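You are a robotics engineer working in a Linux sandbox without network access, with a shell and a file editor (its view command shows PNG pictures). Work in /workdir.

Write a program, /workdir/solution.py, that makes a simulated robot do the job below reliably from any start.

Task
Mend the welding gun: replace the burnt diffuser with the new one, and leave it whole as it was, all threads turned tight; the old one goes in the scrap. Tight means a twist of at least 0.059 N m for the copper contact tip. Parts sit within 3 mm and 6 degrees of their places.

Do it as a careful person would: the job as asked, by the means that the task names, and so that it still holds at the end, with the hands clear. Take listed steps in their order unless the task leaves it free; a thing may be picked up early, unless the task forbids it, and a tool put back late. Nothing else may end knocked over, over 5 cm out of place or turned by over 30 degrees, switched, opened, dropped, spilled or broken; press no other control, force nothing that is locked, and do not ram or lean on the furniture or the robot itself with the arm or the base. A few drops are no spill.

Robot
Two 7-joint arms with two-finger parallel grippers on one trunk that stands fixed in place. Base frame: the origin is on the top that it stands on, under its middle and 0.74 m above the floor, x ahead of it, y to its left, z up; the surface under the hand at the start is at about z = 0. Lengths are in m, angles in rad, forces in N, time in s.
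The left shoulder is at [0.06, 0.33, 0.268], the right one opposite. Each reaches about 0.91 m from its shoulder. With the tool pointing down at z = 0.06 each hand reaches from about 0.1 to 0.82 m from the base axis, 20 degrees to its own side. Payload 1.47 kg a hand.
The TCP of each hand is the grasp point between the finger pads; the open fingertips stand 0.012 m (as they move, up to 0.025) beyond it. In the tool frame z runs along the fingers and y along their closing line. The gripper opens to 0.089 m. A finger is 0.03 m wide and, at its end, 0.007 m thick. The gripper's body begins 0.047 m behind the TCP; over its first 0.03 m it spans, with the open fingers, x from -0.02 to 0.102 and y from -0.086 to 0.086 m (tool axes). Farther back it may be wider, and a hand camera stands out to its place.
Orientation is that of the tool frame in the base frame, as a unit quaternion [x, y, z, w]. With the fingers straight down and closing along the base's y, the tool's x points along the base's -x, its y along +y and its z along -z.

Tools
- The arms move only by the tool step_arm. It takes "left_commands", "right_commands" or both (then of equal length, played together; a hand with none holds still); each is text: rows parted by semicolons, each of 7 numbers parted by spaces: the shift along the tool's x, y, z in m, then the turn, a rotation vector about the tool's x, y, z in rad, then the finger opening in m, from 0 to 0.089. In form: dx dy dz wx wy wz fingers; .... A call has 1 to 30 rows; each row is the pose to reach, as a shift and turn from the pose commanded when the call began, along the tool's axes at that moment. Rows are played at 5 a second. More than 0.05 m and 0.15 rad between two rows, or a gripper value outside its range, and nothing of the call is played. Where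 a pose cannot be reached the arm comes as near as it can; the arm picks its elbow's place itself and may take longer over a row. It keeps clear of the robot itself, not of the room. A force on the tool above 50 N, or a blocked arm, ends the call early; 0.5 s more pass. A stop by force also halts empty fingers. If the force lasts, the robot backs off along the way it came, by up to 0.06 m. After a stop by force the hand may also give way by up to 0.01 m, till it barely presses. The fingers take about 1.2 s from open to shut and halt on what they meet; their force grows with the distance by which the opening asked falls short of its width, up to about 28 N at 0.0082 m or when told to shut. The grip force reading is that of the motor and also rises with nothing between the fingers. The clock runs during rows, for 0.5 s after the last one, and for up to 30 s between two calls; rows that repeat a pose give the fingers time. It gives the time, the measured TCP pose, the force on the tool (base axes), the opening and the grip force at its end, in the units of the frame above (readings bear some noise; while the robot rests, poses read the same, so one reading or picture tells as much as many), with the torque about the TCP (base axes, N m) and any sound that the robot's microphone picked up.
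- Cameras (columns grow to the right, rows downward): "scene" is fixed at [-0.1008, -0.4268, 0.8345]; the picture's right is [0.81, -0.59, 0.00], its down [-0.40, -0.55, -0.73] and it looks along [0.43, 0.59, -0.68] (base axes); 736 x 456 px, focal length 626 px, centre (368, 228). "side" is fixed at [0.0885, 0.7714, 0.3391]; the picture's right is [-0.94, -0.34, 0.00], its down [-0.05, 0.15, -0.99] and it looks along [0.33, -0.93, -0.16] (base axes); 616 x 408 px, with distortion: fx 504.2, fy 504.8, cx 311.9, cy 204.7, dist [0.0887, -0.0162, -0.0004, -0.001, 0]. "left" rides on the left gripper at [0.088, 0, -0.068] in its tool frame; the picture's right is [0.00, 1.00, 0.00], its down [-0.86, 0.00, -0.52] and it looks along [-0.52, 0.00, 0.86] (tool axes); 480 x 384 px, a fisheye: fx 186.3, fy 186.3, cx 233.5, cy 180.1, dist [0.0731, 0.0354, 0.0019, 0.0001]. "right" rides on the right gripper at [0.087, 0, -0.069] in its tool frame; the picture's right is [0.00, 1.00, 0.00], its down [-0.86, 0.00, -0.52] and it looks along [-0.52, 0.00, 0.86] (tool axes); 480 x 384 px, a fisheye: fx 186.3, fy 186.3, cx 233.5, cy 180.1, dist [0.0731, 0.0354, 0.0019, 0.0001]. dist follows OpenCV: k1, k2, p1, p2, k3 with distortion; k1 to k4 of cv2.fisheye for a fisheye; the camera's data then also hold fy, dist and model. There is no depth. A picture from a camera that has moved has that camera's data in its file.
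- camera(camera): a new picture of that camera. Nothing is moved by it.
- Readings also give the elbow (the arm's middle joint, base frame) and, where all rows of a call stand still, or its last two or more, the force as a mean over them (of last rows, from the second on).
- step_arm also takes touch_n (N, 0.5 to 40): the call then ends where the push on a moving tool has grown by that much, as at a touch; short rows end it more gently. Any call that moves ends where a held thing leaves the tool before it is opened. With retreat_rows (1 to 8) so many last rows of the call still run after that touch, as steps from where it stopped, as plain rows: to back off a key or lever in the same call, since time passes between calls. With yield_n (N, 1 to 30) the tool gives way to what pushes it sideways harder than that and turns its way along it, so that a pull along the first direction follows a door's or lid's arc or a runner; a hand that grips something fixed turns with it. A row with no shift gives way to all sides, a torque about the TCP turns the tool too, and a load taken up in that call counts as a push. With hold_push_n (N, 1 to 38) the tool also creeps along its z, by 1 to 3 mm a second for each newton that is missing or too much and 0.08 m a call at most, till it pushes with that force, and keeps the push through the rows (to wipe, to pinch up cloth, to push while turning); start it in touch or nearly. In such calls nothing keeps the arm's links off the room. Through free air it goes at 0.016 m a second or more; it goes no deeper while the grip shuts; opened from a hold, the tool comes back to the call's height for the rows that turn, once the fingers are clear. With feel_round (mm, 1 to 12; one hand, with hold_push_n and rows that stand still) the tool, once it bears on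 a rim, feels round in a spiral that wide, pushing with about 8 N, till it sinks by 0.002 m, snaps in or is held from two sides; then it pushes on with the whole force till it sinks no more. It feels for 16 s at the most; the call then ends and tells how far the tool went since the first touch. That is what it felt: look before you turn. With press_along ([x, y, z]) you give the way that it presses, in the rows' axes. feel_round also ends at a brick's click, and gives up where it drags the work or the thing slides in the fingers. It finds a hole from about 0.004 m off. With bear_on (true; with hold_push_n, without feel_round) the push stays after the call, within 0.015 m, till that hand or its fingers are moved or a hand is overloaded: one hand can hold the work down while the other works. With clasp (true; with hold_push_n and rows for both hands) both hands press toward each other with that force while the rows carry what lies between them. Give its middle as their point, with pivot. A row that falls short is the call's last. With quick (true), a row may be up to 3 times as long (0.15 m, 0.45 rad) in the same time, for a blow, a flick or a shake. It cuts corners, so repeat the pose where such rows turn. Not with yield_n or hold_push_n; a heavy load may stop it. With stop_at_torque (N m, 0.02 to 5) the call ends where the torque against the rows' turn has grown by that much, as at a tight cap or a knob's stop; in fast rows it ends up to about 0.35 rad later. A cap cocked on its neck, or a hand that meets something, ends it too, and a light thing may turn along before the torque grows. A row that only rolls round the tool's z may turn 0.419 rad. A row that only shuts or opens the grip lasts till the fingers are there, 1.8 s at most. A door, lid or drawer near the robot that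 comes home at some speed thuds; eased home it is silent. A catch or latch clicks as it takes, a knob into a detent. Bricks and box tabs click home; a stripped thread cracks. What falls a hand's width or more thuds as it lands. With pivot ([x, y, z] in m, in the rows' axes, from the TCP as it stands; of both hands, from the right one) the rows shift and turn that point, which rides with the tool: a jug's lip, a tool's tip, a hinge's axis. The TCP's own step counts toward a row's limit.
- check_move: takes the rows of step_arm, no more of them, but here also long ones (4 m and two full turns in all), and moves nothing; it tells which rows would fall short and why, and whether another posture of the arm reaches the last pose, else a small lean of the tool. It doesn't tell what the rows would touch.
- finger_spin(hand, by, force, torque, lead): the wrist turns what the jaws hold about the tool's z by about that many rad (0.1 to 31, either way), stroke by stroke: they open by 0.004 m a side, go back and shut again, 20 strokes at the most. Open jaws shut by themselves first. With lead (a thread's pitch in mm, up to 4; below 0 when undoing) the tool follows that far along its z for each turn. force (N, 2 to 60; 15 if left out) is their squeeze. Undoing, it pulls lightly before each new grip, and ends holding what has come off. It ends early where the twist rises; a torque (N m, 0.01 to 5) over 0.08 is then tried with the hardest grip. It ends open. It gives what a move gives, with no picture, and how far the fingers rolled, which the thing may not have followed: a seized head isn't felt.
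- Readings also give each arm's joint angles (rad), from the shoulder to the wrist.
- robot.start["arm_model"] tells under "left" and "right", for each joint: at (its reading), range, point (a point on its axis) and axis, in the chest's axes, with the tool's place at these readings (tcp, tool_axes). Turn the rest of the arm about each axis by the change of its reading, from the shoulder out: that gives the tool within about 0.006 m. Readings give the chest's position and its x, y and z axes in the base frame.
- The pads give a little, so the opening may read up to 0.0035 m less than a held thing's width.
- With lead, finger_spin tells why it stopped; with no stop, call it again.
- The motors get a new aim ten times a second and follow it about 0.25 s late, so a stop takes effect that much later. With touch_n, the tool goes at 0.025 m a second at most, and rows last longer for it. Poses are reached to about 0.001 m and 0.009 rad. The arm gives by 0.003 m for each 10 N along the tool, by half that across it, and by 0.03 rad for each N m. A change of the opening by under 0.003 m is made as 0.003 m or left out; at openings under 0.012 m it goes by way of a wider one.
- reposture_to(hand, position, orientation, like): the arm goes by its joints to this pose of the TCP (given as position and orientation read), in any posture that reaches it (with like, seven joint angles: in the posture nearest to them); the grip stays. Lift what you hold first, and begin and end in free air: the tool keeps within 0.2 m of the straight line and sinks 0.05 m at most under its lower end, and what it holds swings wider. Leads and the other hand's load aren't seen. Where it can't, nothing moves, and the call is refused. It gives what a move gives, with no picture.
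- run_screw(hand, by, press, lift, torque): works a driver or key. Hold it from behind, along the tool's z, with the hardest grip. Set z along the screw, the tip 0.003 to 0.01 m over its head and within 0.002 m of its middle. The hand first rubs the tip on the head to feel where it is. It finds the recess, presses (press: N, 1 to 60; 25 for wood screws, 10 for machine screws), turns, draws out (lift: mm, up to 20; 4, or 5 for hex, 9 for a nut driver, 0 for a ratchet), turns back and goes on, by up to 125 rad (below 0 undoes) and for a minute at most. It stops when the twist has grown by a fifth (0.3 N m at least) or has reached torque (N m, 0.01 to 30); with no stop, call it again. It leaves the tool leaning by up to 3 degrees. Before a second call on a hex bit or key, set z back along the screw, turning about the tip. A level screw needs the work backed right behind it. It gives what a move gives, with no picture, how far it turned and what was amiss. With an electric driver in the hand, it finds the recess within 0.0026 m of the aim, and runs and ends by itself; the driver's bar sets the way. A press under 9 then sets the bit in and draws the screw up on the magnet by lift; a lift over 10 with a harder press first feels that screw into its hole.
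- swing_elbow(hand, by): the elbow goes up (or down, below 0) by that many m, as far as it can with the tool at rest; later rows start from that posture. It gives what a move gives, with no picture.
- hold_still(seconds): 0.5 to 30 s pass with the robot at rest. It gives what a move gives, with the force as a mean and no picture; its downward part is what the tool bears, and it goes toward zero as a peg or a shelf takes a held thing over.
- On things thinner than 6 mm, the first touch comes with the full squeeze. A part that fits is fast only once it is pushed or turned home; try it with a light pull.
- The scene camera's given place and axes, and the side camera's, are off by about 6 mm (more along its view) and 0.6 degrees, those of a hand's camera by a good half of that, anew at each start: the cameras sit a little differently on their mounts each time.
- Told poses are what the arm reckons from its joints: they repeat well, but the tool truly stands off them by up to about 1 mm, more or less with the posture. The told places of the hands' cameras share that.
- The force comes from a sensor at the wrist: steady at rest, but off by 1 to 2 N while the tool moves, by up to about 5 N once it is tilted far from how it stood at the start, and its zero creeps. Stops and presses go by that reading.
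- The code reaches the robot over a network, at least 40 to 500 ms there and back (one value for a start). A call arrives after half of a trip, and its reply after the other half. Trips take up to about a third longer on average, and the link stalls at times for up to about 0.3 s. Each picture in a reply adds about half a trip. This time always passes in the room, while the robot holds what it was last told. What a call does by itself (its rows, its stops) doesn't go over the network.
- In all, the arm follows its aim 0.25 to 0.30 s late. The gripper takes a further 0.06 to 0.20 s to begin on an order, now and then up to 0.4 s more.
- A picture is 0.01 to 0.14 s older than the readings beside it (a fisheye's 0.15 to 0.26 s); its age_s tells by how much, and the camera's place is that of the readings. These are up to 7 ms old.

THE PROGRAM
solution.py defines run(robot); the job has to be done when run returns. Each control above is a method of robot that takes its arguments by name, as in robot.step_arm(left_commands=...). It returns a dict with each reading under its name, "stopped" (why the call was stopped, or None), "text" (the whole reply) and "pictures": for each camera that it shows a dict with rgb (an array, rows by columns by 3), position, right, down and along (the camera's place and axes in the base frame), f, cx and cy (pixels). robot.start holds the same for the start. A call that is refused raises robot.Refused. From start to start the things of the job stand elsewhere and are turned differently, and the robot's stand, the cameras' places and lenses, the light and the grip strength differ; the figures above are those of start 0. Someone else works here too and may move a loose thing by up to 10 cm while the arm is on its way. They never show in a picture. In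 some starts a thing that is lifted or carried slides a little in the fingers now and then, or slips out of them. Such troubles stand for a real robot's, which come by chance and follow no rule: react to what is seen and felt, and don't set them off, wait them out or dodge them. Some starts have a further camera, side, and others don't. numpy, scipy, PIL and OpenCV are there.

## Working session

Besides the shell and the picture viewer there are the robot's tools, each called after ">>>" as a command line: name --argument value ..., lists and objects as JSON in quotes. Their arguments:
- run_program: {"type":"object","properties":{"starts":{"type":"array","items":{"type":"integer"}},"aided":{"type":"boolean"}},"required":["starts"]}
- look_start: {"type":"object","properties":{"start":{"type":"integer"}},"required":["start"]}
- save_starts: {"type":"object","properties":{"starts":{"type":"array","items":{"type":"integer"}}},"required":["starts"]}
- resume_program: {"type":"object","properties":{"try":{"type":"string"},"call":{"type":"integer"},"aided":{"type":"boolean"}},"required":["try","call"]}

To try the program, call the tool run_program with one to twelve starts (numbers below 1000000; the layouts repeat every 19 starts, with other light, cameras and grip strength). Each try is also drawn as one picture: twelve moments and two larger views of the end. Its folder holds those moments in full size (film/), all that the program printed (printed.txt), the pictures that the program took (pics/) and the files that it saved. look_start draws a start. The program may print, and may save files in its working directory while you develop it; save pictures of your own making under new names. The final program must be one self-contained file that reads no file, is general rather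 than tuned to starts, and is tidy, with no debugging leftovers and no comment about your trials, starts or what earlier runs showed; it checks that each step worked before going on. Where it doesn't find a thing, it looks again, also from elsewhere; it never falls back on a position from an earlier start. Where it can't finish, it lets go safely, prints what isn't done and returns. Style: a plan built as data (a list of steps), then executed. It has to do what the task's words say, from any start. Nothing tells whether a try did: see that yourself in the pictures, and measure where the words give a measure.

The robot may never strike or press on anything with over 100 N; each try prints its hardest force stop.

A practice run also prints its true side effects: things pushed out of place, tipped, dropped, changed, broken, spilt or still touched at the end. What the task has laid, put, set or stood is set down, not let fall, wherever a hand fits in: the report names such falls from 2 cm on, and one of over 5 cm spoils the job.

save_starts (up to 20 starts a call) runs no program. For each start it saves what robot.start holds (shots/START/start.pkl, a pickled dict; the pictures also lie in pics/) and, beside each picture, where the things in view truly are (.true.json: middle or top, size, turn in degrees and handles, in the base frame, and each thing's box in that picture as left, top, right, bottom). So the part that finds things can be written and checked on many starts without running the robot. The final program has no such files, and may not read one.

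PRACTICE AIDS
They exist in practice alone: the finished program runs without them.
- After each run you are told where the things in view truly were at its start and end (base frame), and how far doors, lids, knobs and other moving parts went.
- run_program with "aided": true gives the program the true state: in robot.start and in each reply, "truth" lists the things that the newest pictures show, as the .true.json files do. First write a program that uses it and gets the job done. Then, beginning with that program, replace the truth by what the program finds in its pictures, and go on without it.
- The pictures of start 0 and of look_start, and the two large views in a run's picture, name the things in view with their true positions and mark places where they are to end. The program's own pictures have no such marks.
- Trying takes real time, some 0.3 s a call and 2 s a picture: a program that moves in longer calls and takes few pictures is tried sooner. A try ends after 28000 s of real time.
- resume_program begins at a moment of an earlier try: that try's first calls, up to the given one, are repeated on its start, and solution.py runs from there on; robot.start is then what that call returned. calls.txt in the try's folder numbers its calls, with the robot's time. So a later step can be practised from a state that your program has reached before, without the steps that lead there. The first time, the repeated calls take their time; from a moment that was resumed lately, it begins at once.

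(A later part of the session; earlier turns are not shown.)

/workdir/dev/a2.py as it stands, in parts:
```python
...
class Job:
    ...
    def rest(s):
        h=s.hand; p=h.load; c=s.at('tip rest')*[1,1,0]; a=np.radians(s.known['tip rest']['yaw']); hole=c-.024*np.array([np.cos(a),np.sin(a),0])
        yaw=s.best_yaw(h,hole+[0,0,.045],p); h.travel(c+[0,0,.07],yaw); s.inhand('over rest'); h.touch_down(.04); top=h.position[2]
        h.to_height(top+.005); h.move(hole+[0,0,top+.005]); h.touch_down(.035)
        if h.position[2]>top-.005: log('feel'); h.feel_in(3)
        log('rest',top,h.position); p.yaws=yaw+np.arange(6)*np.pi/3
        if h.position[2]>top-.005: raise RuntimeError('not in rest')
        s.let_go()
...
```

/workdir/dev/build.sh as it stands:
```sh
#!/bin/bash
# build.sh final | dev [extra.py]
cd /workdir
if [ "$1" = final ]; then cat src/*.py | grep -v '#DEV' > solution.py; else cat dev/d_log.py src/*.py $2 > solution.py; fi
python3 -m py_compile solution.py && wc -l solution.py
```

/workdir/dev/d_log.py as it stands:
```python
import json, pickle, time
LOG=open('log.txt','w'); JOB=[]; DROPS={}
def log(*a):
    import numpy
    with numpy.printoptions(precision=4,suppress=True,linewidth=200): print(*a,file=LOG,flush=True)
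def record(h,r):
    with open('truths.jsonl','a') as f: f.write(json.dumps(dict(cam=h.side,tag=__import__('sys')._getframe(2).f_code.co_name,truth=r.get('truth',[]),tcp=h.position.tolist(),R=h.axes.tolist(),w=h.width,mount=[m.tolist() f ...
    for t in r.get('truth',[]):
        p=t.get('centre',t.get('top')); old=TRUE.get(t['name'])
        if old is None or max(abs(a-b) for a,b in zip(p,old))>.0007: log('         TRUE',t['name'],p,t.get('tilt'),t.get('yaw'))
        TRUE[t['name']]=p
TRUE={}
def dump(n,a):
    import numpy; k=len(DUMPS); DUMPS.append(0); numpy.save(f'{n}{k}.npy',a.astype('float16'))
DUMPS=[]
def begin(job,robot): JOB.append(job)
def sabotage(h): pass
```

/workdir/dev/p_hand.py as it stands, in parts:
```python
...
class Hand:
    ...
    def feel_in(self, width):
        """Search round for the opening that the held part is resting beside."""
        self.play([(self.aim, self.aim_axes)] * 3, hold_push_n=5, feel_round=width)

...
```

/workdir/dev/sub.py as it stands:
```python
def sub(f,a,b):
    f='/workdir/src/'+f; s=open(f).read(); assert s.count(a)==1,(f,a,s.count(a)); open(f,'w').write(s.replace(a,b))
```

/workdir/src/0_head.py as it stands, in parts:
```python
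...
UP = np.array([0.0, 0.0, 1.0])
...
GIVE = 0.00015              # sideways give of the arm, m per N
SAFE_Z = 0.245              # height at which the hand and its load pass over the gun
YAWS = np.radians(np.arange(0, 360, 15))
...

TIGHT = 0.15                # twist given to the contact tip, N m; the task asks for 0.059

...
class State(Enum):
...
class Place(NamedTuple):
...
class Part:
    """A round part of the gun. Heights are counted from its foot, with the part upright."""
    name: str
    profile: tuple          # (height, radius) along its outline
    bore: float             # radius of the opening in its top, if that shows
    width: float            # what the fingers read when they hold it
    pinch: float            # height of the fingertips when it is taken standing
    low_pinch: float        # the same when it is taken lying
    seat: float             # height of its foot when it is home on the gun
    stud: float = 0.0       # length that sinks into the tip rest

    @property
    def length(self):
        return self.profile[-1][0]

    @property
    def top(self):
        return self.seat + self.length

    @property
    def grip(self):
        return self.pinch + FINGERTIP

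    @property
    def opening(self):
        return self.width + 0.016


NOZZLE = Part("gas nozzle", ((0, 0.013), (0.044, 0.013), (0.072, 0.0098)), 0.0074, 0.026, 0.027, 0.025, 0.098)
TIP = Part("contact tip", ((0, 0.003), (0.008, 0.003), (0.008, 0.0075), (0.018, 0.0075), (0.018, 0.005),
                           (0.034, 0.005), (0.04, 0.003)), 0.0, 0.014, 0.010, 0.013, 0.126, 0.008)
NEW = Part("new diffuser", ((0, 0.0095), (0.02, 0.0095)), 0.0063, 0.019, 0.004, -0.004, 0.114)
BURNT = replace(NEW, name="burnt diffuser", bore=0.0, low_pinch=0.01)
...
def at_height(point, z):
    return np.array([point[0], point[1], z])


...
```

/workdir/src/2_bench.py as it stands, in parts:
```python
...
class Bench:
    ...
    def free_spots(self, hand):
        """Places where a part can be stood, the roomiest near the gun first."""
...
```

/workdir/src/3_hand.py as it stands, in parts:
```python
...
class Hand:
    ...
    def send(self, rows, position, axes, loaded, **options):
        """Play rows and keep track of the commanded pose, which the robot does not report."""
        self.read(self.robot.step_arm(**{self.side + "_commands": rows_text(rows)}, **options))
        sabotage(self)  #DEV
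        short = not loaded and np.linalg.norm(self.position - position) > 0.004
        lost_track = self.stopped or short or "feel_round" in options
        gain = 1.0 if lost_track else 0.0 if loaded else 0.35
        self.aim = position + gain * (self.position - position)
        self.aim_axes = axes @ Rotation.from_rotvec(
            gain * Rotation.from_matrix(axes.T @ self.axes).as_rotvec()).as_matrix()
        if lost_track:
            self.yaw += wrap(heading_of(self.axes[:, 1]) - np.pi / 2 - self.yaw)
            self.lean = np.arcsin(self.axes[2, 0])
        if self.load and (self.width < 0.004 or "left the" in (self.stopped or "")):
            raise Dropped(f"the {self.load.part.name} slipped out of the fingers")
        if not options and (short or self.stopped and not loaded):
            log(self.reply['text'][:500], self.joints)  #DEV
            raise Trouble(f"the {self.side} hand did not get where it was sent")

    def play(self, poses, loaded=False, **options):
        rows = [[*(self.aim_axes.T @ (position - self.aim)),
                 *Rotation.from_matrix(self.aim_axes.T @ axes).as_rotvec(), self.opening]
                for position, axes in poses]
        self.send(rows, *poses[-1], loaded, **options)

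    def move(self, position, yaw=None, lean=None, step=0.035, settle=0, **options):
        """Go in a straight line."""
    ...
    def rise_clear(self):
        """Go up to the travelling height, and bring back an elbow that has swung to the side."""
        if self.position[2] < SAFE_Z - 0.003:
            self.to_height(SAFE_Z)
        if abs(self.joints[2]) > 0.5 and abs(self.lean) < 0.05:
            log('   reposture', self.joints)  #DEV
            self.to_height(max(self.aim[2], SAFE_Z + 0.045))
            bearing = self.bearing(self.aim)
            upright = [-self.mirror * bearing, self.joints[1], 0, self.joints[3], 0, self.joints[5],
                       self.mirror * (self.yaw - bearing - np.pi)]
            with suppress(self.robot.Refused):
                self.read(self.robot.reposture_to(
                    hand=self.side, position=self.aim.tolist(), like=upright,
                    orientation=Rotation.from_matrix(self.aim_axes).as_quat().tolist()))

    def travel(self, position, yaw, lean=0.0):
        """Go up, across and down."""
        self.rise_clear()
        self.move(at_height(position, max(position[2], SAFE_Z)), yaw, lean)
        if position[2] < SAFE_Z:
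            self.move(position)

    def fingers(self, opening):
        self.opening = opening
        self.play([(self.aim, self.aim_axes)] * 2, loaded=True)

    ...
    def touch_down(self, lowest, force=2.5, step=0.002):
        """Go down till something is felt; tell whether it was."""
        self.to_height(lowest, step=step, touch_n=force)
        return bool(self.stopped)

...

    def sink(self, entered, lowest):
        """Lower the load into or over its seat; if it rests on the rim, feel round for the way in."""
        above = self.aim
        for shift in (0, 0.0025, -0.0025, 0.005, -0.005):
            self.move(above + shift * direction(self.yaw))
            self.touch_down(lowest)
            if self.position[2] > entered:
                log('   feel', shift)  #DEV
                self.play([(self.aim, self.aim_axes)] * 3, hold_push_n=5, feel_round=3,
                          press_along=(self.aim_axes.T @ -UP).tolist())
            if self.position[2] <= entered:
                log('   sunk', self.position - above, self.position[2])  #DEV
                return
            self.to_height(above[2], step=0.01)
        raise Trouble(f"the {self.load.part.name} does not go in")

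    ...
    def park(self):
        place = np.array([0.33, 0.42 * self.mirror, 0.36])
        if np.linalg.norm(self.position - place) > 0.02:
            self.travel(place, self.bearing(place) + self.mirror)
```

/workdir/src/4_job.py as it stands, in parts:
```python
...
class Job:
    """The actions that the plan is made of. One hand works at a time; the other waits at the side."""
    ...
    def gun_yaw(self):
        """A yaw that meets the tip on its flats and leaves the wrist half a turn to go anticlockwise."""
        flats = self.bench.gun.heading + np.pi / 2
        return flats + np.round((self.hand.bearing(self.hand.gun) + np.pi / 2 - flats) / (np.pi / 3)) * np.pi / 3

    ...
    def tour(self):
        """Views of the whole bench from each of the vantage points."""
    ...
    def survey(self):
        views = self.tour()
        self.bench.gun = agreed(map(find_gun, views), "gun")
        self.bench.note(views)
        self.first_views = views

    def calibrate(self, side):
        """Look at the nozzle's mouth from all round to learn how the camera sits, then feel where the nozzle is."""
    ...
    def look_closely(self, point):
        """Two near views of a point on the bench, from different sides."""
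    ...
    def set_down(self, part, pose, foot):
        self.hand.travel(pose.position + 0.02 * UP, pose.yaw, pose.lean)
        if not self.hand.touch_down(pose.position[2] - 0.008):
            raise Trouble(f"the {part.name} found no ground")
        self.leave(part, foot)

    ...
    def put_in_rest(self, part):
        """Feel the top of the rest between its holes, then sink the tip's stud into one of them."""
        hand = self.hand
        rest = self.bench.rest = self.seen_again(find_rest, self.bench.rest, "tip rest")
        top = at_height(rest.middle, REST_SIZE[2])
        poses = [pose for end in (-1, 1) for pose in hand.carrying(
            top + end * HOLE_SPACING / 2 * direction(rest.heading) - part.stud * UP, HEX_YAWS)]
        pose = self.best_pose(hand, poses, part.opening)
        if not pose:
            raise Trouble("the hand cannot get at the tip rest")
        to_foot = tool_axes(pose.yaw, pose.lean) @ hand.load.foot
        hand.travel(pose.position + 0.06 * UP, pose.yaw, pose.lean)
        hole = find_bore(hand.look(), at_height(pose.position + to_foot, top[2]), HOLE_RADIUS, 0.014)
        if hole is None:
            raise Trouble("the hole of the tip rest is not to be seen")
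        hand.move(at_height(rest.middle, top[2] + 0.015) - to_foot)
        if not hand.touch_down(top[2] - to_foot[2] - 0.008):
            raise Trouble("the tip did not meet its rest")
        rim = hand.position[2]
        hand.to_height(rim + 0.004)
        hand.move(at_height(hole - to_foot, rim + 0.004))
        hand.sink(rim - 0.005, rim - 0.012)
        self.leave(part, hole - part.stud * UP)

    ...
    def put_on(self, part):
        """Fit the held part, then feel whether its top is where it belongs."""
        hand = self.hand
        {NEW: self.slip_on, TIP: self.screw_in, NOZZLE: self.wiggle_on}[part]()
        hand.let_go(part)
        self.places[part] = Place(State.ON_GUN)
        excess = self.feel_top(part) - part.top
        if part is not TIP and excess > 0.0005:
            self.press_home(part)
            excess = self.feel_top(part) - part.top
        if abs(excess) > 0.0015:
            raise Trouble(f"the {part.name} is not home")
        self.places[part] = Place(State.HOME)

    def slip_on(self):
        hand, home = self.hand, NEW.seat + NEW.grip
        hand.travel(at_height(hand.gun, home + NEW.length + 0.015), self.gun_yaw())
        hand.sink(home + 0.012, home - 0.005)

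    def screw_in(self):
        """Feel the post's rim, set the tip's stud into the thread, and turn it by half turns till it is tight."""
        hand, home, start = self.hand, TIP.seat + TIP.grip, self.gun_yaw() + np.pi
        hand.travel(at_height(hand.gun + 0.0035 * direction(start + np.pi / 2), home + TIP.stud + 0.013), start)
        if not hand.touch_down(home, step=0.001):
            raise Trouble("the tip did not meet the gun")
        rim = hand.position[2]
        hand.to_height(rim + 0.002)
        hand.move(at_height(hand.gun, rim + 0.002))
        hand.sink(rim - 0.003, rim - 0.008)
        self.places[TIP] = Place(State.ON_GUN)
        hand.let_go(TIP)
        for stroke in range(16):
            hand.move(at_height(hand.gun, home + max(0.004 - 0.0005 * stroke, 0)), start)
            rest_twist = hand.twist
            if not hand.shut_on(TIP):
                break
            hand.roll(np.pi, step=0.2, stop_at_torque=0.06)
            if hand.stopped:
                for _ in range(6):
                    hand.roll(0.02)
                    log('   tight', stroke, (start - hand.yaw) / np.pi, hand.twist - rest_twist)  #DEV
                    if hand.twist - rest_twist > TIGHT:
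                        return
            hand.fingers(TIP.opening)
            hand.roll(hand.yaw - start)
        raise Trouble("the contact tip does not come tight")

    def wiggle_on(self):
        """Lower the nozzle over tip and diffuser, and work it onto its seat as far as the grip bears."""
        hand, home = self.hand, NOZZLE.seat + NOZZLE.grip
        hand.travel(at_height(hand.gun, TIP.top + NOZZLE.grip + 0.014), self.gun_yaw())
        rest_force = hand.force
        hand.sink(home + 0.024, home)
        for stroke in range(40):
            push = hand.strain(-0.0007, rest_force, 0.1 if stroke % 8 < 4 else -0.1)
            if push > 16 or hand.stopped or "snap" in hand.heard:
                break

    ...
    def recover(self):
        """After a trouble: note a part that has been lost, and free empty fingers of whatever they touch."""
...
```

```bash
cd /workdir && sed -n '/STEP pull the gas/,/gas nozzle STANDING/p' runs/027_start57/log.txt | grep -v -e '^right' -e 'elbow' -e orient -e moment | cut -c1-200 | sed 's/np.float64//g' | tail -48; grep -n -A3 -B3 '368.8' runs/027_start57/calls.txt | cut -c1-200
```

```text
STEP pull the gas nozzle off and stand it aside
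bring gas nozzle HOME None t 320.7
   width gas nozzle 0.026
      strain [0.2749 0.05   0.1504] [ 0.6 -0.4 -0.9] -0.16
      strain [0.275  0.0502 0.1506] [ 0.6 -0.6 -3.5] -0.16
      strain [0.2747 0.0502 0.151 ] [ 0.3 -0.7 -4.4] -0.17
      strain [0.2748 0.05   0.1513] [-0.9  1.6 -5.9] -0.17
      strain [0.2753 0.0502 0.1516] [-0.1 -0.4 -7.6] 0.15
      strain [0.2749 0.0503 0.1522] [ 0.1 -0.4 -9.2] 0.12
      strain [0.2749 0.0504 0.1527] [  0.4  -1.1 -10.4] 0.15
      strain [0.2749 0.0501 0.1534] [ -0.4   0.6 -10.8] 0.12
      strain [0.275  0.0501 0.1556] [-0.3  0.2 -7.4] -0.05
      strain [0.2751 0.05   0.1568] [-0.1  0.1 -5.5] -0.04
      strain [0.2751 0.0501 0.1573] [ 0.2 -0.3 -5.7] -0.02
      strain [0.275  0.0502 0.1581] [ 0.5  0.  -5.9] -0.02
      strain [0.275  0.0502 0.1589] [ 0.5  0.  -6.2] 0.02
      strain [0.275  0.0503 0.1597] [ 0.   0.2 -4.1] 0.04
    left 356.3 [0.2749 0.0502 0.162 ] 0.026 [0.2 1.1 2.4] pop 
      strain [0.2749 0.0502 0.162 ] [-0.8  1.3  1.4] -0.02
bring gas nozzle HELD None t 360.4
   pose left 22 Pose(position=array([0.35 , 0.18 , 0.052]), yaw=(1.3089969389957472), lean=0.0, cost=(-1.9921012342669226)) 0.028836267264156674
t: 366.6
left_position: [0.3513, 0.1787, 0.0764]
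left_force: [-1.8, 1.4, 10.5]
left_grip_width: 0.0252
left_grasp_force: 27.5
left_joint angles: [0.382, -0.185, 0.103, 2.74, 0.035, 0.586, -1.379]
TROUBLE the left hand did not get where it was sent
STEP pull the gas nozzle off and stand it aside
bring gas nozzle HELD None t 366.6
t: 368.8
left_position: [0.3501, 0.1806, 0.2399]
left_force: [1.1, -0.2, -1.0]
left_grip_width: 0.0252
left_grasp_force: 28.2
left_joint angles: [0.391, -0.503, 0.073, 2.475, 0.04, 1.169, -1.395]
TROUBLE the left hand did not get where it was sent
STEP pull the gas nozzle off and stand it aside
bring gas nozzle HELD None t 368.8
   pose left 22 Pose(position=array([0.35 , 0.18 , 0.052]), yaw=(1.3089969389957472), lean=0.0, cost=(-1.999959605755215)) 0.028836267264156674
    left 375.4 [0.3504 0.1801 0.0754] 0.0256 [0.7 0.  1.1] None stopped in row 2 (left hand): the force on the tool changed by as much
         TRUE gas nozzle [0.349, 0.181, 0.036] 0 -76.0
         TRUE burnt diffuser [0.275, 0.05, 0.124] 0 -90.0
      bore 0.0074 [0.35  0.18  0.072] 1.05
   stands gas nozzle [0.35 0.18 0.  ] [0.3495 0.1805 0.    ]
bring gas nozzle STANDING [0.3495 0.1805 0.    ] t 380.6
188-188 362.6 s check_move
189-189 364.6 s step_arm
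190-190 366.6 s step_arm
191:191 368.8 s step_arm
192-192 370.1 s step_arm
193-193 370.7 s check_move
194-194 371.9 s step_arm
```

```bash
cd /workdir && python3 - <<'E'
import sys; sys.path.insert(0,'dev')
from sub import sub
sub('0_head.py','SAFE_Z = 0.245  ','SAFE_Z = 0.27   ')
sub('0_head.py','''    @property
    def opening(self):''','''    @property
    def slack(self):
        """How far it can slide down in the fingers."""
        return self.length - self.pinch

    @property
    def opening(self):''')
sub('3_hand.py','position) > 0.004\n        lost','position) > 0.006\n        lost')
sub('3_hand.py','SAFE_Z + 0.045','SAFE_Z + 0.03')
sub('3_hand.py','''    def sink(self, entered, lowest):''','''    def feel_in(self):
        """Search round for the way in, with the load bearing on a rim."""
        self.play([(self.aim, self.aim_axes)] * 3, hold_push_n=5, feel_round=3,
                  press_along=(self.aim_axes.T @ -UP).tolist())

    def sink(self, entered, lowest):''')
sub('3_hand.py','''                self.play([(self.aim, self.aim_axes)] * 3, hold_push_n=5, feel_round=3,
                          press_along=(self.aim_axes.T @ -UP).tolist())
''','''                self.feel_in()
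''')
sub('4_job.py','self.hand.travel(pose.position + 0.02 * UP, pose.yaw, pose.lean)','self.hand.travel(pose.position + (part.slack + 0.004) * UP, pose.yaw, pose.lean)')
sub('4_job.py','top[2] + 0.015) - to_foot','top[2] + part.slack) - to_foot')
sub('4_job.py','''home + NEW.length + 0.015), self.gun_yaw())
        hand.sink(home + 0.012, home - 0.005)''','''home + NEW.length + NEW.slack + 0.002), self.gun_yaw())
        hand.sink(home + NEW.slack, home - 0.005)''')
sub('4_job.py','home + TIP.stud + 0.013), start)','home + TIP.stud + TIP.slack), start)')
sub('4_job.py','''        hand.travel(at_height(hand.gun, TIP.top + NOZZLE.grip + 0.014), self.gun_yaw())
        rest_force = hand.force
        hand.sink(home + 0.024, home)
''','''        hand.travel(at_height(hand.gun, SAFE_Z), self.gun_yaw())
        rest_force = hand.force
        hand.touch_down(home, step=0.003)
        if hand.position[2] > home + NOZZLE_SEAT + 0.006:
            log('   feel', 0)  #DEV
            hand.feel_in()
''')
sub('0_head.py','''TIGHT = 0.15 ''','''NOZZLE_SEAT = 0.012         # length of the nozzle's push fit
TIGHT = 0.15 ''')
sub('4_job.py','if part is not TIP and excess > 0.0005:','if part is not TIP and 0.0005 < excess < NOZZLE_SEAT + 0.003:')
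E
cat > dev/x2.py <<'E'
def run(robot):
    import random
    job=Job(robot); job.survey(); job.calibrate('left'); job.calibrate('right'); rnd=random.Random(int(abs(job.hand.gun[0])*1e7)); names={NOZZLE:'gas nozzle',TIP:'copper contact tip',BURNT:'burnt diffuser',NEW:'new diffuser'}
    job.places[NEW]=Place(State.STANDING,np.array(TRUE['new diffuser'])*[1,1,0])
    for part in (NOZZLE,TIP,BURNT,NEW):
      try:
        for i in range(3):
            if job.places[part].state is not State.HELD: (job.pick if part is NEW else job.take_off)(part)
        h=job.hand; goal={TIP:job.bench.rest.middle,BURNT:job.bench.tray.middle,NEW:h.gun}.get(part)
        if goal is None: goal=job.bench.free_spots(h)[0]
        h.rise_clear(); a=h.aim; b=at_height(goal,SAFE_Z); h.move(a+(b-a)*rnd.uniform(.0,.7)); h.load=None; h.opening=part.opening; h.move(b,step=.02); h.park()
        job.places[part]=Place(State.LOST); TRUE.pop(names[part],None); job.tour()
        if names[part] not in TRUE:
            for c in ('scene',): 
                for t in robot.camera(camera=c)['truth']:
                    if t['name']==names[part]: print(part.name,'only in scene',t['centre'])
            print(part.name,'gone'); continue
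        p=np.array(TRUE[names[part]]); print(part.name[:3],p,end='; ')
        if p[2]<.06 and p[2]>0:
            job.look_closely(p+[rnd.uniform(-.008,.008),rnd.uniform(-.008,.008),0]); job.places[part]=Place(State.STANDING,p*[1,1,0])
        elif part is not NEW: break
      except Trouble as e: print('T',e); job.recover()
E
dev/build.sh dev dev/x2.py
```

```text
1283 solution.py
```

>>> run_program --starts '[58,59,60,61,62,63,64,65,66,67,68,69]' --aided true

```text
start 58: the program ran to its end; ended at 710 s after 387 calls; force stops 0; side effects: diffuser burnt was dropped, not set down; picture: runs/028_start58/film.png
truly, at the start (base frame, m): new diffuser middle [0.086, -0.052, 0.01], turned 109.0 degrees; copper contact tip middle [0.225, 0.0, 0.146], turned -90.0 degrees; gas nozzle middle [0.225, 0.0, 0.134], turned -90.0 degrees; scrap top [0.11, 0.102, 0.004], turned -88.0 degrees; leaflet middle [0.526, -0.012, 0.133], turned -84.0 degrees; tip rest middle [0.33, -0.15, 0.009], turned -90.0 degrees
truly, at the end (base frame, m): new diffuser middle [0.192, -0.07, 0.015], turned 57.0 degrees; copper contact tip middle [0.225, -0.014, 0.01], turned 157.0 degrees; gas nozzle middle [0.261, 0.035, 0.036], turned -67.0 degrees; burnt diffuser middle [0.413, 0.0, 0.009], turned 147.0 degrees; scrap top [0.11, 0.102, 0.004], turned -88.0 degrees; scrap tray middle [0.11, 0.102, 0.013], turned -88.0 degrees; tip rest middle [0.33, -0.15, 0.009], turned -90.0 degrees; leaflet middle [0.526, -0.012, 0.133], turned -84.0 degrees; welding wire carton middle [0.59, -0.46, 0.03], turned -94.0 degrees
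gas [0.261 0.035 0.036]; con [ 0.225 -0.014  0.01 ]; bur [0.413 0.    0.009]; new [ 0.192 -0.07   0.015];

start 59: the program ran to its end; ended at 593 s after 419 calls; force stops 0; side effects: diffuser burnt was dropped, not set down; picture: runs/028_start59/film.png
truly, at the start (base frame, m): new diffuser middle [0.091, 0.117, 0.01], turned -92.0 degrees; copper contact tip middle [0.275, 0.0, 0.146], turned -90.0 degrees; gas nozzle middle [0.275, 0.0, 0.134], turned -90.0 degrees; scrap top [0.315, 0.167, 0.004], turned 89.0 degrees; leaflet middle [0.568, -0.077, 0.133], turned -102.0 degrees; scrap tray middle [0.315, 0.167, 0.013], turned 89.0 degrees; tip rest middle [0.38, -0.15, 0.009], turned -90.0 degrees
truly, at the end (base frame, m): new diffuser middle [0.249, 0.124, 0.009], turned 163.0 degrees; copper contact tip middle [0.361, -0.058, 0.007], turned -160.0 degrees; gas nozzle middle [0.038, 0.215, 0.013], turned -140.0 degrees; burnt diffuser middle [0.61, 0.413, 0.009], turned -8.0 degrees; scrap top [0.315, 0.167, 0.004], turned 89.0 degrees; scrap tray middle [0.315, 0.167, 0.013], turned 89.0 degrees; tip rest middle [0.381, -0.15, 0.009], turned -91.0 degrees; leaflet middle [0.568, -0.077, 0.133], turned -102.0 degrees
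gas [0.038 0.215 0.013]; con [ 0.361 -0.058  0.007]; bur [0.61  0.413 0.009]; new [0.249 0.124 0.009];

start 60: the program ran to its end; ended at 691 s after 372 calls; force stops 0; side effects: diffuser burnt was dropped, not set down; picture: runs/028_start60/film.png
truly, at the start (base frame, m): new diffuser middle [0.227, 0.043, 0.01], turned -142.0 degrees; copper contact tip middle [0.175, -0.05, 0.146], turned -90.0 degrees; gas nozzle middle [0.175, -0.05, 0.134], turned -90.0 degrees; scrap top [0.185, 0.2, 0.004], turned -90.0 degrees; leaflet middle [0.486, -0.051, 0.133], turned -97.0 degrees; scrap tray middle [0.185, 0.2, 0.013], turned -90.0 degrees; tip rest middle [0.28, -0.2, 0.009], turned -90.0 degrees; tip dip tin middle [0.56, 0.35, 0.028], turned -78.0 degrees
truly, at the end (base frame, m): new diffuser middle [0.083, 0.074, 0.01], turned 106.0 degrees; copper contact tip middle [0.261, -0.146, 0.007], turned -108.0 degrees; gas nozzle middle [0.334, -0.004, 0.013], turned -85.0 degrees; burnt diffuser middle [0.197, 0.341, 0.009], turned -179.0 degrees; scrap top [0.185, 0.2, 0.004], turned -90.0 degrees; scrap tray middle [0.185, 0.2, 0.013], turned -90.0 degrees; tip rest middle [0.28, -0.2, 0.009], turned -90.0 degrees; welding wire carton middle [0.54, -0.51, 0.03], turned -94.0 degrees; leaflet middle [0.486, -0.051, 0.133], turned -97.0 degrees
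gas [ 0.334 -0.004  0.013]; con [ 0.261 -0.146  0.007]; bur [0.197 0.341 0.009]; new [0.083 0.074 0.01 ];

start 61: the program ran to its end; ended at 597 s after 386 calls; force stops 0; side effects: diffuser burnt was dropped, not set down; picture: runs/028_start61/film.png
truly, at the start (base frame, m): new diffuser middle [0.351, -0.089, 0.01], turned -155.0 degrees; copper contact tip middle [0.275, -0.05, 0.146], turned -90.0 degrees; gas nozzle middle [0.275, -0.05, 0.134], turned -90.0 degrees; scrap top [0.236, 0.117, 0.004], turned 151.0 degrees; tip rest middle [0.38, -0.2, 0.009], turned -90.0 degrees; leaflet middle [0.576, -0.048, 0.133], turned -93.0 degrees
truly, at the end (base frame, m): new diffuser middle [0.249, -0.001, 0.01], turned 113.0 degrees; copper contact tip middle [0.335, -0.135, 0.02], turned 90.0 degrees; gas nozzle middle [0.291, 0.011, 0.013], turned -99.0 degrees; burnt diffuser middle [0.394, 0.268, 0.009], turned -47.0 degrees; scrap top [0.236, 0.117, 0.004], turned 151.0 degrees; scrap tray middle [0.236, 0.117, 0.013], turned 151.0 degrees; tip rest middle [0.38, -0.2, 0.009], turned -90.0 degrees; leaflet middle [0.576, -0.048, 0.133], turned -93.0 degrees
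gas [0.291 0.009 0.013]; con [ 0.335 -0.135  0.02 ]; bur [0.394 0.268 0.009]; new [ 0.249 -0.001  0.01 ];

start 62: the program ran to its end; ended at 615 s after 493 calls; force stops 0; side effects: diffuser burnt was dropped, not set down; picture: runs/028_start62/film.png
truly, at the start (base frame, m): new diffuser middle [0.146, -0.022, 0.01], turned -135.0 degrees; copper contact tip middle [0.175, -0.1, 0.146], turned -90.0 degrees; gas nozzle middle [0.175, -0.1, 0.134], turned -90.0 degrees; scrap top [0.263, -0.073, 0.004], turned -44.0 degrees; leaflet middle [0.52, -0.134, 0.133], turned -87.0 degrees; scrap tray middle [0.263, -0.073, 0.013], turned -44.0 degrees; tip rest middle [0.28, -0.25, 0.009], turned -90.0 degrees
truly, at the end (base frame, m): new diffuser middle [-0.024, -0.281, 0.009], turned -120.0 degrees; copper contact tip middle [0.226, -0.163, 0.01], turned 165.0 degrees; gas nozzle middle [0.18, -0.022, 0.013], turned 173.0 degrees; burnt diffuser middle [0.416, -0.181, 0.009], turned 179.0 degrees; scrap top [0.263, -0.073, 0.004], turned -44.0 degrees; tip rest middle [0.28, -0.251, 0.009], turned -91.0 degrees; welding wire carton middle [0.54, -0.56, 0.03], turned -94.0 degrees; tip dip tin middle [0.56, 0.3, 0.028], turned -78.0 degrees; leaflet middle [0.52, -0.134, 0.133], turned -87.0 degrees
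gas [ 0.18  -0.023  0.013]; con [ 0.226 -0.163  0.01 ]; bur [ 0.416 -0.181  0.009]; new [-0.024 -0.281  0.009];

start 63: the program crashed; ended at 539 s after 347 calls; force stops 0; side effects: diffuser burnt was dropped, not set down; picture: runs/028_start63/film.png
truly, at the start (base frame, m): new diffuser middle [0.421, -0.037, 0.01], turned -26.0 degrees; copper contact tip middle [0.275, -0.05, 0.146], turned -90.0 degrees; gas nozzle middle [0.275, -0.05, 0.134], turned -90.0 degrees; scrap top [0.218, 0.147, 0.004], turned 173.0 degrees; leaflet middle [0.573, -0.038, 0.133], turned -97.0 degrees; scrap tray middle [0.218, 0.147, 0.013], turned 173.0 degrees; tip rest middle [0.38, -0.2, 0.009], turned -90.0 degrees
truly, at the end (base frame, m): new diffuser middle [0.421, -0.037, 0.01], turned -26.0 degrees; copper contact tip middle [0.33, -0.131, 0.02], turned 90.0 degrees; gas nozzle middle [0.215, 0.014, 0.013], turned -155.0 degrees; burnt diffuser middle [0.433, 0.03, 0.01], turned -88.0 degrees; scrap top [0.218, 0.147, 0.004], turned 173.0 degrees; leaflet middle [0.573, -0.038, 0.133], turned -97.0 degrees; tip rest middle [0.38, -0.2, 0.009], turned -90.0 degrees; scrap tray middle [0.218, 0.147, 0.013], turned 173.0 degrees
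gas [0.215 0.014 0.013]; con [ 0.33  -0.131  0.02 ]; bur [0.433 0.03  0.01 ]; Traceback (most recent call last):
  File "<frozen runpy>", line 203, in _run_module_as_main
  File "<frozen runpy>", line 88, in _run_code
  File "solution.py", line 1269, in run
    if job.places[part].state is not State.HELD: (job.pick if part is NEW else job.take_off)(part)
                                                 ~~~~~~~~~~~~~~~~~~~~~~~~~~~~~~~~~~~~~~~~~~~^^^^^^
  File "solution.py", line 933, in pick
    for hand in self.hands_for(place.foot, goal.middle):
                ~~~~~~~~~~~~~~^^^^^^^^^^^^^^^^^^^^^^^^^
  File "solution.py", line 754, in hands_for
    return sorted(self.hands.values(), key=awkwardness)
  File "solution.py", line 752, in awkwardness
    distances = apart(points, hand.base)
  File "solution.py", line 172, in apart
    return np.linalg.norm(np.asarray(a)[..., :2] - np.asarray(b)[..., :2], axis=-1)
                          ~~~~~~~~~~^^^
ValueError: setting an array element with a sequence. The requested array has an inhomogeneous shape after 1 dimensions. The detected shape was (2,) + inhomogeneous part.

start 64: the program ran to its end; ended at 645 s after 385 calls; force stops 0; side effects: diffuser burnt was dropped, not set down; picture: runs/028_start64/film.png
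truly, at the start (base frame, m): new diffuser middle [0.162, -0.053, 0.01], turned 119.0 degrees; copper contact tip middle [0.225, -0.1, 0.146], turned -90.0 degrees; gas nozzle middle [0.225, -0.1, 0.134], turned -90.0 degrees; scrap top [0.284, 0.053, 0.004], turned 100.0 degrees; leaflet middle [0.506, -0.032, 0.133], turned -91.0 degrees; welding wire carton middle [0.59, -0.56, 0.03], turned -94.0 degrees; scrap tray middle [0.284, 0.053, 0.013], turned 100.0 degrees; tip rest middle [0.33, -0.25, 0.009], turned -90.0 degrees
truly, at the end (base frame, m): new diffuser middle [0.196, -0.081, 0.01], turned 117.0 degrees; copper contact tip middle [0.284, -0.236, 0.007], turned 20.0 degrees; gas nozzle middle [0.155, 0.046, 0.013], turned -133.0 degrees; burnt diffuser middle [0.114, 0.013, 0.01], turned -153.0 degrees; scrap top [0.284, 0.053, 0.004], turned 100.0 degrees; scrap tray middle [0.284, 0.053, 0.013], turned 100.0 degrees; leaflet middle [0.506, -0.032, 0.133], turned -91.0 degrees; tip rest middle [0.33, -0.25, 0.009], turned -90.0 degrees; welding wire carton middle [0.59, -0.56, 0.03], turned -94.0 degrees
gas [0.155 0.046 0.013]; con [ 0.284 -0.236  0.007]; bur [0.114 0.013 0.01 ]; new [ 0.196 -0.081  0.01 ];

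start 65: the program ran to its end; ended at 568 s after 380 calls; force stops 0; side effects: diffuser burnt was dropped, not set down; picture: runs/028_start65/film.png
truly, at the start (base frame, m): new diffuser middle [0.306, 0.154, 0.01], turned -134.0 degrees; copper contact tip middle [0.225, 0.0, 0.146], turned -90.0 degrees; gas nozzle middle [0.225, 0.0, 0.134], turned -90.0 degrees; scrap top [0.212, 0.108, 0.004], turned -89.0 degrees; leaflet middle [0.524, -0.104, 0.133], turned -84.0 degrees; tip rest middle [0.33, -0.15, 0.009], turned -90.0 degrees; scrap tray middle [0.212, 0.108, 0.013], turned -89.0 degrees
truly, at the end (base frame, m): new diffuser middle [0.46, 0.174, 0.009], turned -72.0 degrees; copper contact tip middle [0.257, -0.04, 0.026], turned -88.0 degrees; gas nozzle middle [0.281, -0.155, 0.013], turned 0.0 degrees; burnt diffuser middle [0.218, 0.062, 0.014], turned -89.0 degrees; scrap top [0.212, 0.108, 0.004], turned -89.0 degrees; tip dip tin middle [0.61, 0.4, 0.028], turned -78.0 degrees; scrap tray middle [0.212, 0.108, 0.013], turned -89.0 degrees; leaflet middle [0.524, -0.104, 0.133], turned -84.0 degrees; welding wire carton middle [0.59, -0.46, 0.03], turned -94.0 degrees; tip rest middle [0.333, -0.151, 0.009], turned -90.0 degrees
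gas [ 0.281 -0.155  0.013]; con [ 0.257 -0.04   0.026]; bur [0.218 0.062 0.014]; new [0.46  0.174 0.009];

start 66: the program ran to its end; ended at 591 s after 366 calls; force stops 0; side effects: diffuser new on the floor; diffuser burnt was dropped, not set down; picture: runs/028_start66/film.png
truly, at the start (base frame, m): new diffuser middle [0.164, 0.067, 0.01], turned -38.0 degrees; copper contact tip middle [0.225, 0.0, 0.146], turned -90.0 degrees; gas nozzle middle [0.225, 0.0, 0.134], turned -90.0 degrees; scrap top [0.235, 0.25, 0.004], turned -90.0 degrees; leaflet middle [0.548, -0.075, 0.133], turned -78.0 degrees; tip rest middle [0.33, -0.15, 0.009], turned -90.0 degrees; scrap tray middle [0.235, 0.25, 0.013], turned -90.0 degrees
truly, at the end (base frame, m): new diffuser middle [0.28, -1.668, -0.731], turned -90.0 degrees; copper contact tip middle [0.343, -0.086, 0.007], turned -24.0 degrees; gas nozzle middle [0.203, 0.035, 0.013], turned -91.0 degrees; burnt diffuser middle [0.3, -0.048, 0.01], turned 43.0 degrees; scrap top [0.235, 0.25, 0.004], turned -90.0 degrees; scrap tray middle [0.235, 0.25, 0.013], turned -90.0 degrees; leaflet middle [0.548, -0.075, 0.133], turned -78.0 degrees; welding wire carton middle [0.59, -0.46, 0.03], turned -94.0 degrees; tip rest middle [0.331, -0.151, 0.009], turned -91.0 degrees
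gas [0.202 0.028 0.013]; con [ 0.343 -0.086  0.007]; bur [ 0.3   -0.048  0.01 ]; new [ 0.28  -1.668 -0.731];

start 67: the program ran to its end; ended at 566 s after 371 calls; force stops 0; side effects: diffuser burnt was dropped, not set down; picture: runs/028_start67/film.png
truly, at the start (base frame, m): new diffuser middle [0.147, -0.032, 0.01], turned -146.0 degrees; copper contact tip middle [0.275, 0.0, 0.146], turned -90.0 degrees; gas nozzle middle [0.275, 0.0, 0.134], turned -90.0 degrees; scrap top [0.207, 0.131, 0.004], turned 69.0 degrees; leaflet middle [0.573, -0.094, 0.133], turned -74.0 degrees; tip rest middle [0.38, -0.15, 0.009], turned -90.0 degrees; scrap tray middle [0.207, 0.131, 0.013], turned 69.0 degrees
truly, at the end (base frame, m): new diffuser middle [0.096, 0.145, 0.009], turned -54.0 degrees; copper contact tip middle [0.374, -0.115, 0.025], turned -141.0 degrees; gas nozzle middle [0.392, 0.199, 0.013], turned -36.0 degrees; burnt diffuser middle [0.209, 0.141, 0.013], turned -113.0 degrees; scrap top [0.207, 0.131, 0.004], turned 69.0 degrees; scrap tray middle [0.207, 0.131, 0.013], turned 69.0 degrees; tip rest middle [0.38, -0.15, 0.009], turned -90.0 degrees
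gas [0.392 0.199 0.013]; con [ 0.374 -0.115  0.025]; bur [0.209 0.141 0.013]; new [0.096 0.145 0.009];

start 68: the program ran to its end; ended at 581 s after 371 calls; force stops 0; side effects: diffuser burnt was dropped, not set down; picture: runs/028_start68/film.png
truly, at the start (base frame, m): new diffuser middle [0.202, -0.024, 0.01], turned 72.0 degrees; copper contact tip middle [0.275, -0.05, 0.146], turned -90.0 degrees; gas nozzle middle [0.275, -0.05, 0.134], turned -90.0 degrees; scrap top [0.285, 0.2, 0.004], turned -90.0 degrees; tip rest middle [0.38, -0.2, 0.009], turned -90.0 degrees; leaflet middle [0.594, -0.113, 0.133], turned -99.0 degrees; scrap tray middle [0.285, 0.2, 0.013], turned -90.0 degrees
truly, at the end (base frame, m): new diffuser middle [0.213, -0.233, 0.009], turned -79.0 degrees; copper contact tip middle [0.326, -0.122, 0.02], turned -89.0 degrees; gas nozzle middle [0.275, 0.048, 0.013], turned -150.0 degrees; burnt diffuser middle [0.292, 0.1, 0.01], turned -1.0 degrees; scrap top [0.285, 0.2, 0.004], turned -90.0 degrees; tip rest middle [0.38, -0.2, 0.009], turned -90.0 degrees; leaflet middle [0.594, -0.113, 0.133], turned -99.0 degrees; scrap tray middle [0.285, 0.2, 0.013], turned -90.0 degrees
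gas [0.293 0.059 0.013]; con [ 0.326 -0.122  0.02 ]; bur [0.292 0.1   0.01 ]; new [ 0.213 -0.233  0.009];

start 69: the program ran to its end; ended at 634 s after 652 calls; force stops 0; side effects: diffuser burnt was dropped, not set down; picture: runs/028_start69/film.png
truly, at the start (base frame, m): new diffuser middle [0.05, 0.18, 0.01], turned -100.0 degrees; copper contact tip middle [0.225, 0.05, 0.146], turned -90.0 degrees; gas nozzle middle [0.225, 0.05, 0.134], turned -90.0 degrees; scrap top [0.312, 0.12, 0.004], turned -143.0 degrees; leaflet middle [0.554, 0.007, 0.133], turned -95.0 degrees; tip rest middle [0.33, -0.1, 0.009], turned -90.0 degrees
truly, at the end (base frame, m): new diffuser middle [0.059, 0.253, 0.009], turned 81.0 degrees; copper contact tip middle [0.3, 0.026, 0.007], turned -179.0 degrees; gas nozzle middle [0.208, 0.081, 0.013], turned -158.0 degrees; burnt diffuser middle [0.325, 0.137, 0.013], turned 178.0 degrees; scrap top [0.312, 0.12, 0.004], turned -143.0 degrees; scrap tray middle [0.312, 0.12, 0.013], turned -143.0 degrees; welding wire carton middle [0.59, -0.41, 0.03], turned -94.0 degrees
gas [0.208 0.081 0.013]; con [0.3   0.026 0.007]; bur [0.325 0.137 0.013]; new [0.059 0.253 0.009];
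```

```bash
cd /workdir; ls; wc -l src/*.py; cat dev/build.sh; cat src/0_head.py
```

```text
__pycache__
dev
pics
runs
shots
solution.py
src
start0
view
  162 src/0_head.py
  244 src/1_view.py
  101 src/2_bench.py
  203 src/3_hand.py
  484 src/4_job.py
   50 src/5_plan.py
 1244 total
#!/bin/bash
# build.sh final | dev [extra.py]
cd /workdir
if [ "$1" = final ]; then cat src/*.py | grep -v '#DEV' > solution.py; else cat dev/d_log.py src/*.py $2 > solution.py; fi
python3 -m py_compile solution.py && wc -l solution.py
"""Replace the burnt diffuser of a welding gun that is clamped to the bench with its nozzle upright.

All places come from the hand cameras, which are first calibrated on the nozzle's mouth, and from touch.
Each step of PLAN brings one part into one state; what it does depends on where that part is at the moment,
so a step that is upset by a slip or by a moved thing is simply taken up again.
"""
from contextlib import suppress
from dataclasses import dataclass, replace
from enum import Enum, auto
from itertools import combinations
from typing import Callable, NamedTuple

import cv2
import numpy as np
from scipy import ndimage
from scipy.optimize import least_squares
from scipy.spatial import cKDTree
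from scipy.spatial.transform import Rotation

UP = np.array([0.0, 0.0, 1.0])

# The hand
WIDE = 0.089
FINGERTIP = 0.025           # how far nearly shut fingers stand beyond the TCP
FINGER_WIDTH = 0.03
CAMERA_OUT = 0.088          # how far the camera stands from the fingers' axis
GIVE = 0.00015              # sideways give of the arm, m per N
SAFE_Z = 0.27               # height at which the hand and its load pass over the gun
YAWS = np.radians(np.arange(0, 360, 15))
HEX_YAWS = YAWS[::4]        # yaws at which the fingers meet the same hexagon on its flats

# The things on the bench
BENCH_MIDDLE = (0.27, 0.0)
TRIGGER_Z = 0.07
TRAY_SIZE = np.array([0.13, 0.10, 0.025])
TRAY_FLOOR = 0.004
REST_SIZE = np.array([0.09, 0.044, 0.018])
HOLE_SPACING, HOLE_RADIUS = 0.048, 0.004
LEAFLET_SIZE = np.array([0.62, 0.193, 0.265])     # with a margin at its ends

# Seeing
CELL = 0.002                # grain of the overhead maps
CLEAR_BORE = 0.45           # least distinctness of a bore
CLEAR_OUTLINE = 0.3         # least distinctness of an outline
VANTAGES = (("right", (0.26, -0.17, 0.30), 0.0), ("right", (0.28, -0.10, 0.30), np.pi),
            ("left", (0.26, 0.10, 0.30), 0.0), ("left", (0.28, 0.16, 0.30), np.pi))
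CALIBRATION_VIEWS = ((-2.1, 0.30), (-2.1, 0.18), (-0.7, 0.23), (0.7, 0.18), (0.7, 0.30), (2.1, 0.23))

NOZZLE_SEAT = 0.012         # length of the nozzle's push fit
TIGHT = 0.15                # twist given to the contact tip, N m; the task asks for 0.059


class Trouble(Exception):
    """A step did not go as meant; it may be tried again."""


class Dropped(Trouble):
    """The held part has left the fingers."""


class State(Enum):
    HOME = auto()           # on the gun, felt to be home
    ON_GUN = auto()         # on the gun, perhaps loose
    HELD = auto()
    STANDING = auto()
    LYING = auto()
    SCRAPPED = auto()
    LOST = auto()


class Place(NamedTuple):
    state: State
    foot: np.ndarray = None
    axis: np.ndarray = UP


class Spot(NamedTuple):
    middle: np.ndarray
    heading: float


class Mount(NamedTuple):
    """How a hand camera stands off its told pose."""
    offset: np.ndarray = np.zeros(3)    # in the camera's axes
    turn: np.ndarray = np.zeros(3)
    shift: np.ndarray = np.zeros(3)     # in the base frame


class Pose(NamedTuple):
    position: np.ndarray
    yaw: float
    lean: float = 0.0
    cost: float = 0.0


@dataclass(frozen=True)
class Part:
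    """A round part of the gun. Heights are counted from its foot, with the part upright."""
    name: str
    profile: tuple          # (height, radius) along its outline
    bore: float             # radius of the opening in its top, if that shows
    width: float            # what the fingers read when they hold it
    pinch: float            # height of the fingertips when it is taken standing
    low_pinch: float        # the same when it is taken lying
    seat: float             # height of its foot when it is home on the gun
    stud: float = 0.0       # length that sinks into the tip rest

    @property
    def length(self):
        return self.profile[-1][0]

    @property
    def top(self):
        return self.seat + self.length

    @property
    def grip(self):
        return self.pinch + FINGERTIP

    @property
    def slack(self):
        """How far it can slide down in the fingers."""
        return self.length - self.pinch

    @property
    def opening(self):
        return self.width + 0.016


NOZZLE = Part("gas nozzle", ((0, 0.013), (0.044, 0.013), (0.072, 0.0098)), 0.0074, 0.026, 0.027, 0.025, 0.098)
TIP = Part("contact tip", ((0, 0.003), (0.008, 0.003), (0.008, 0.0075), (0.018, 0.0075), (0.018, 0.005),
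                           (0.034, 0.005), (0.04, 0.003)), 0.0, 0.014, 0.010, 0.013, 0.126, 0.008)
NEW = Part("new diffuser", ((0, 0.0095), (0.02, 0.0095)), 0.0063, 0.019, 0.004, -0.004, 0.114)
BURNT = replace(NEW, name="burnt diffuser", bore=0.0, low_pinch=0.01)


def wrap(angle):
    return (angle + np.pi) % (2 * np.pi) - np.pi


def direction(heading):
    return np.array([np.cos(heading), np.sin(heading), 0.0])


def heading_of(vector):
    return np.arctan2(vector[1], vector[0])


def at_height(point, z):
    return np.array([point[0], point[1], z])


def apart(a, b):
    """Level distance."""
    return np.linalg.norm(np.asarray(a)[..., :2] - np.asarray(b)[..., :2], axis=-1)


def tool_axes(yaw, lean=0.0):
    """Tool frame pointing down, turned by yaw about the vertical and leant so that the camera's side rises."""
    return Rotation.from_euler("ZY", [yaw, np.pi + lean]).as_matrix()
```

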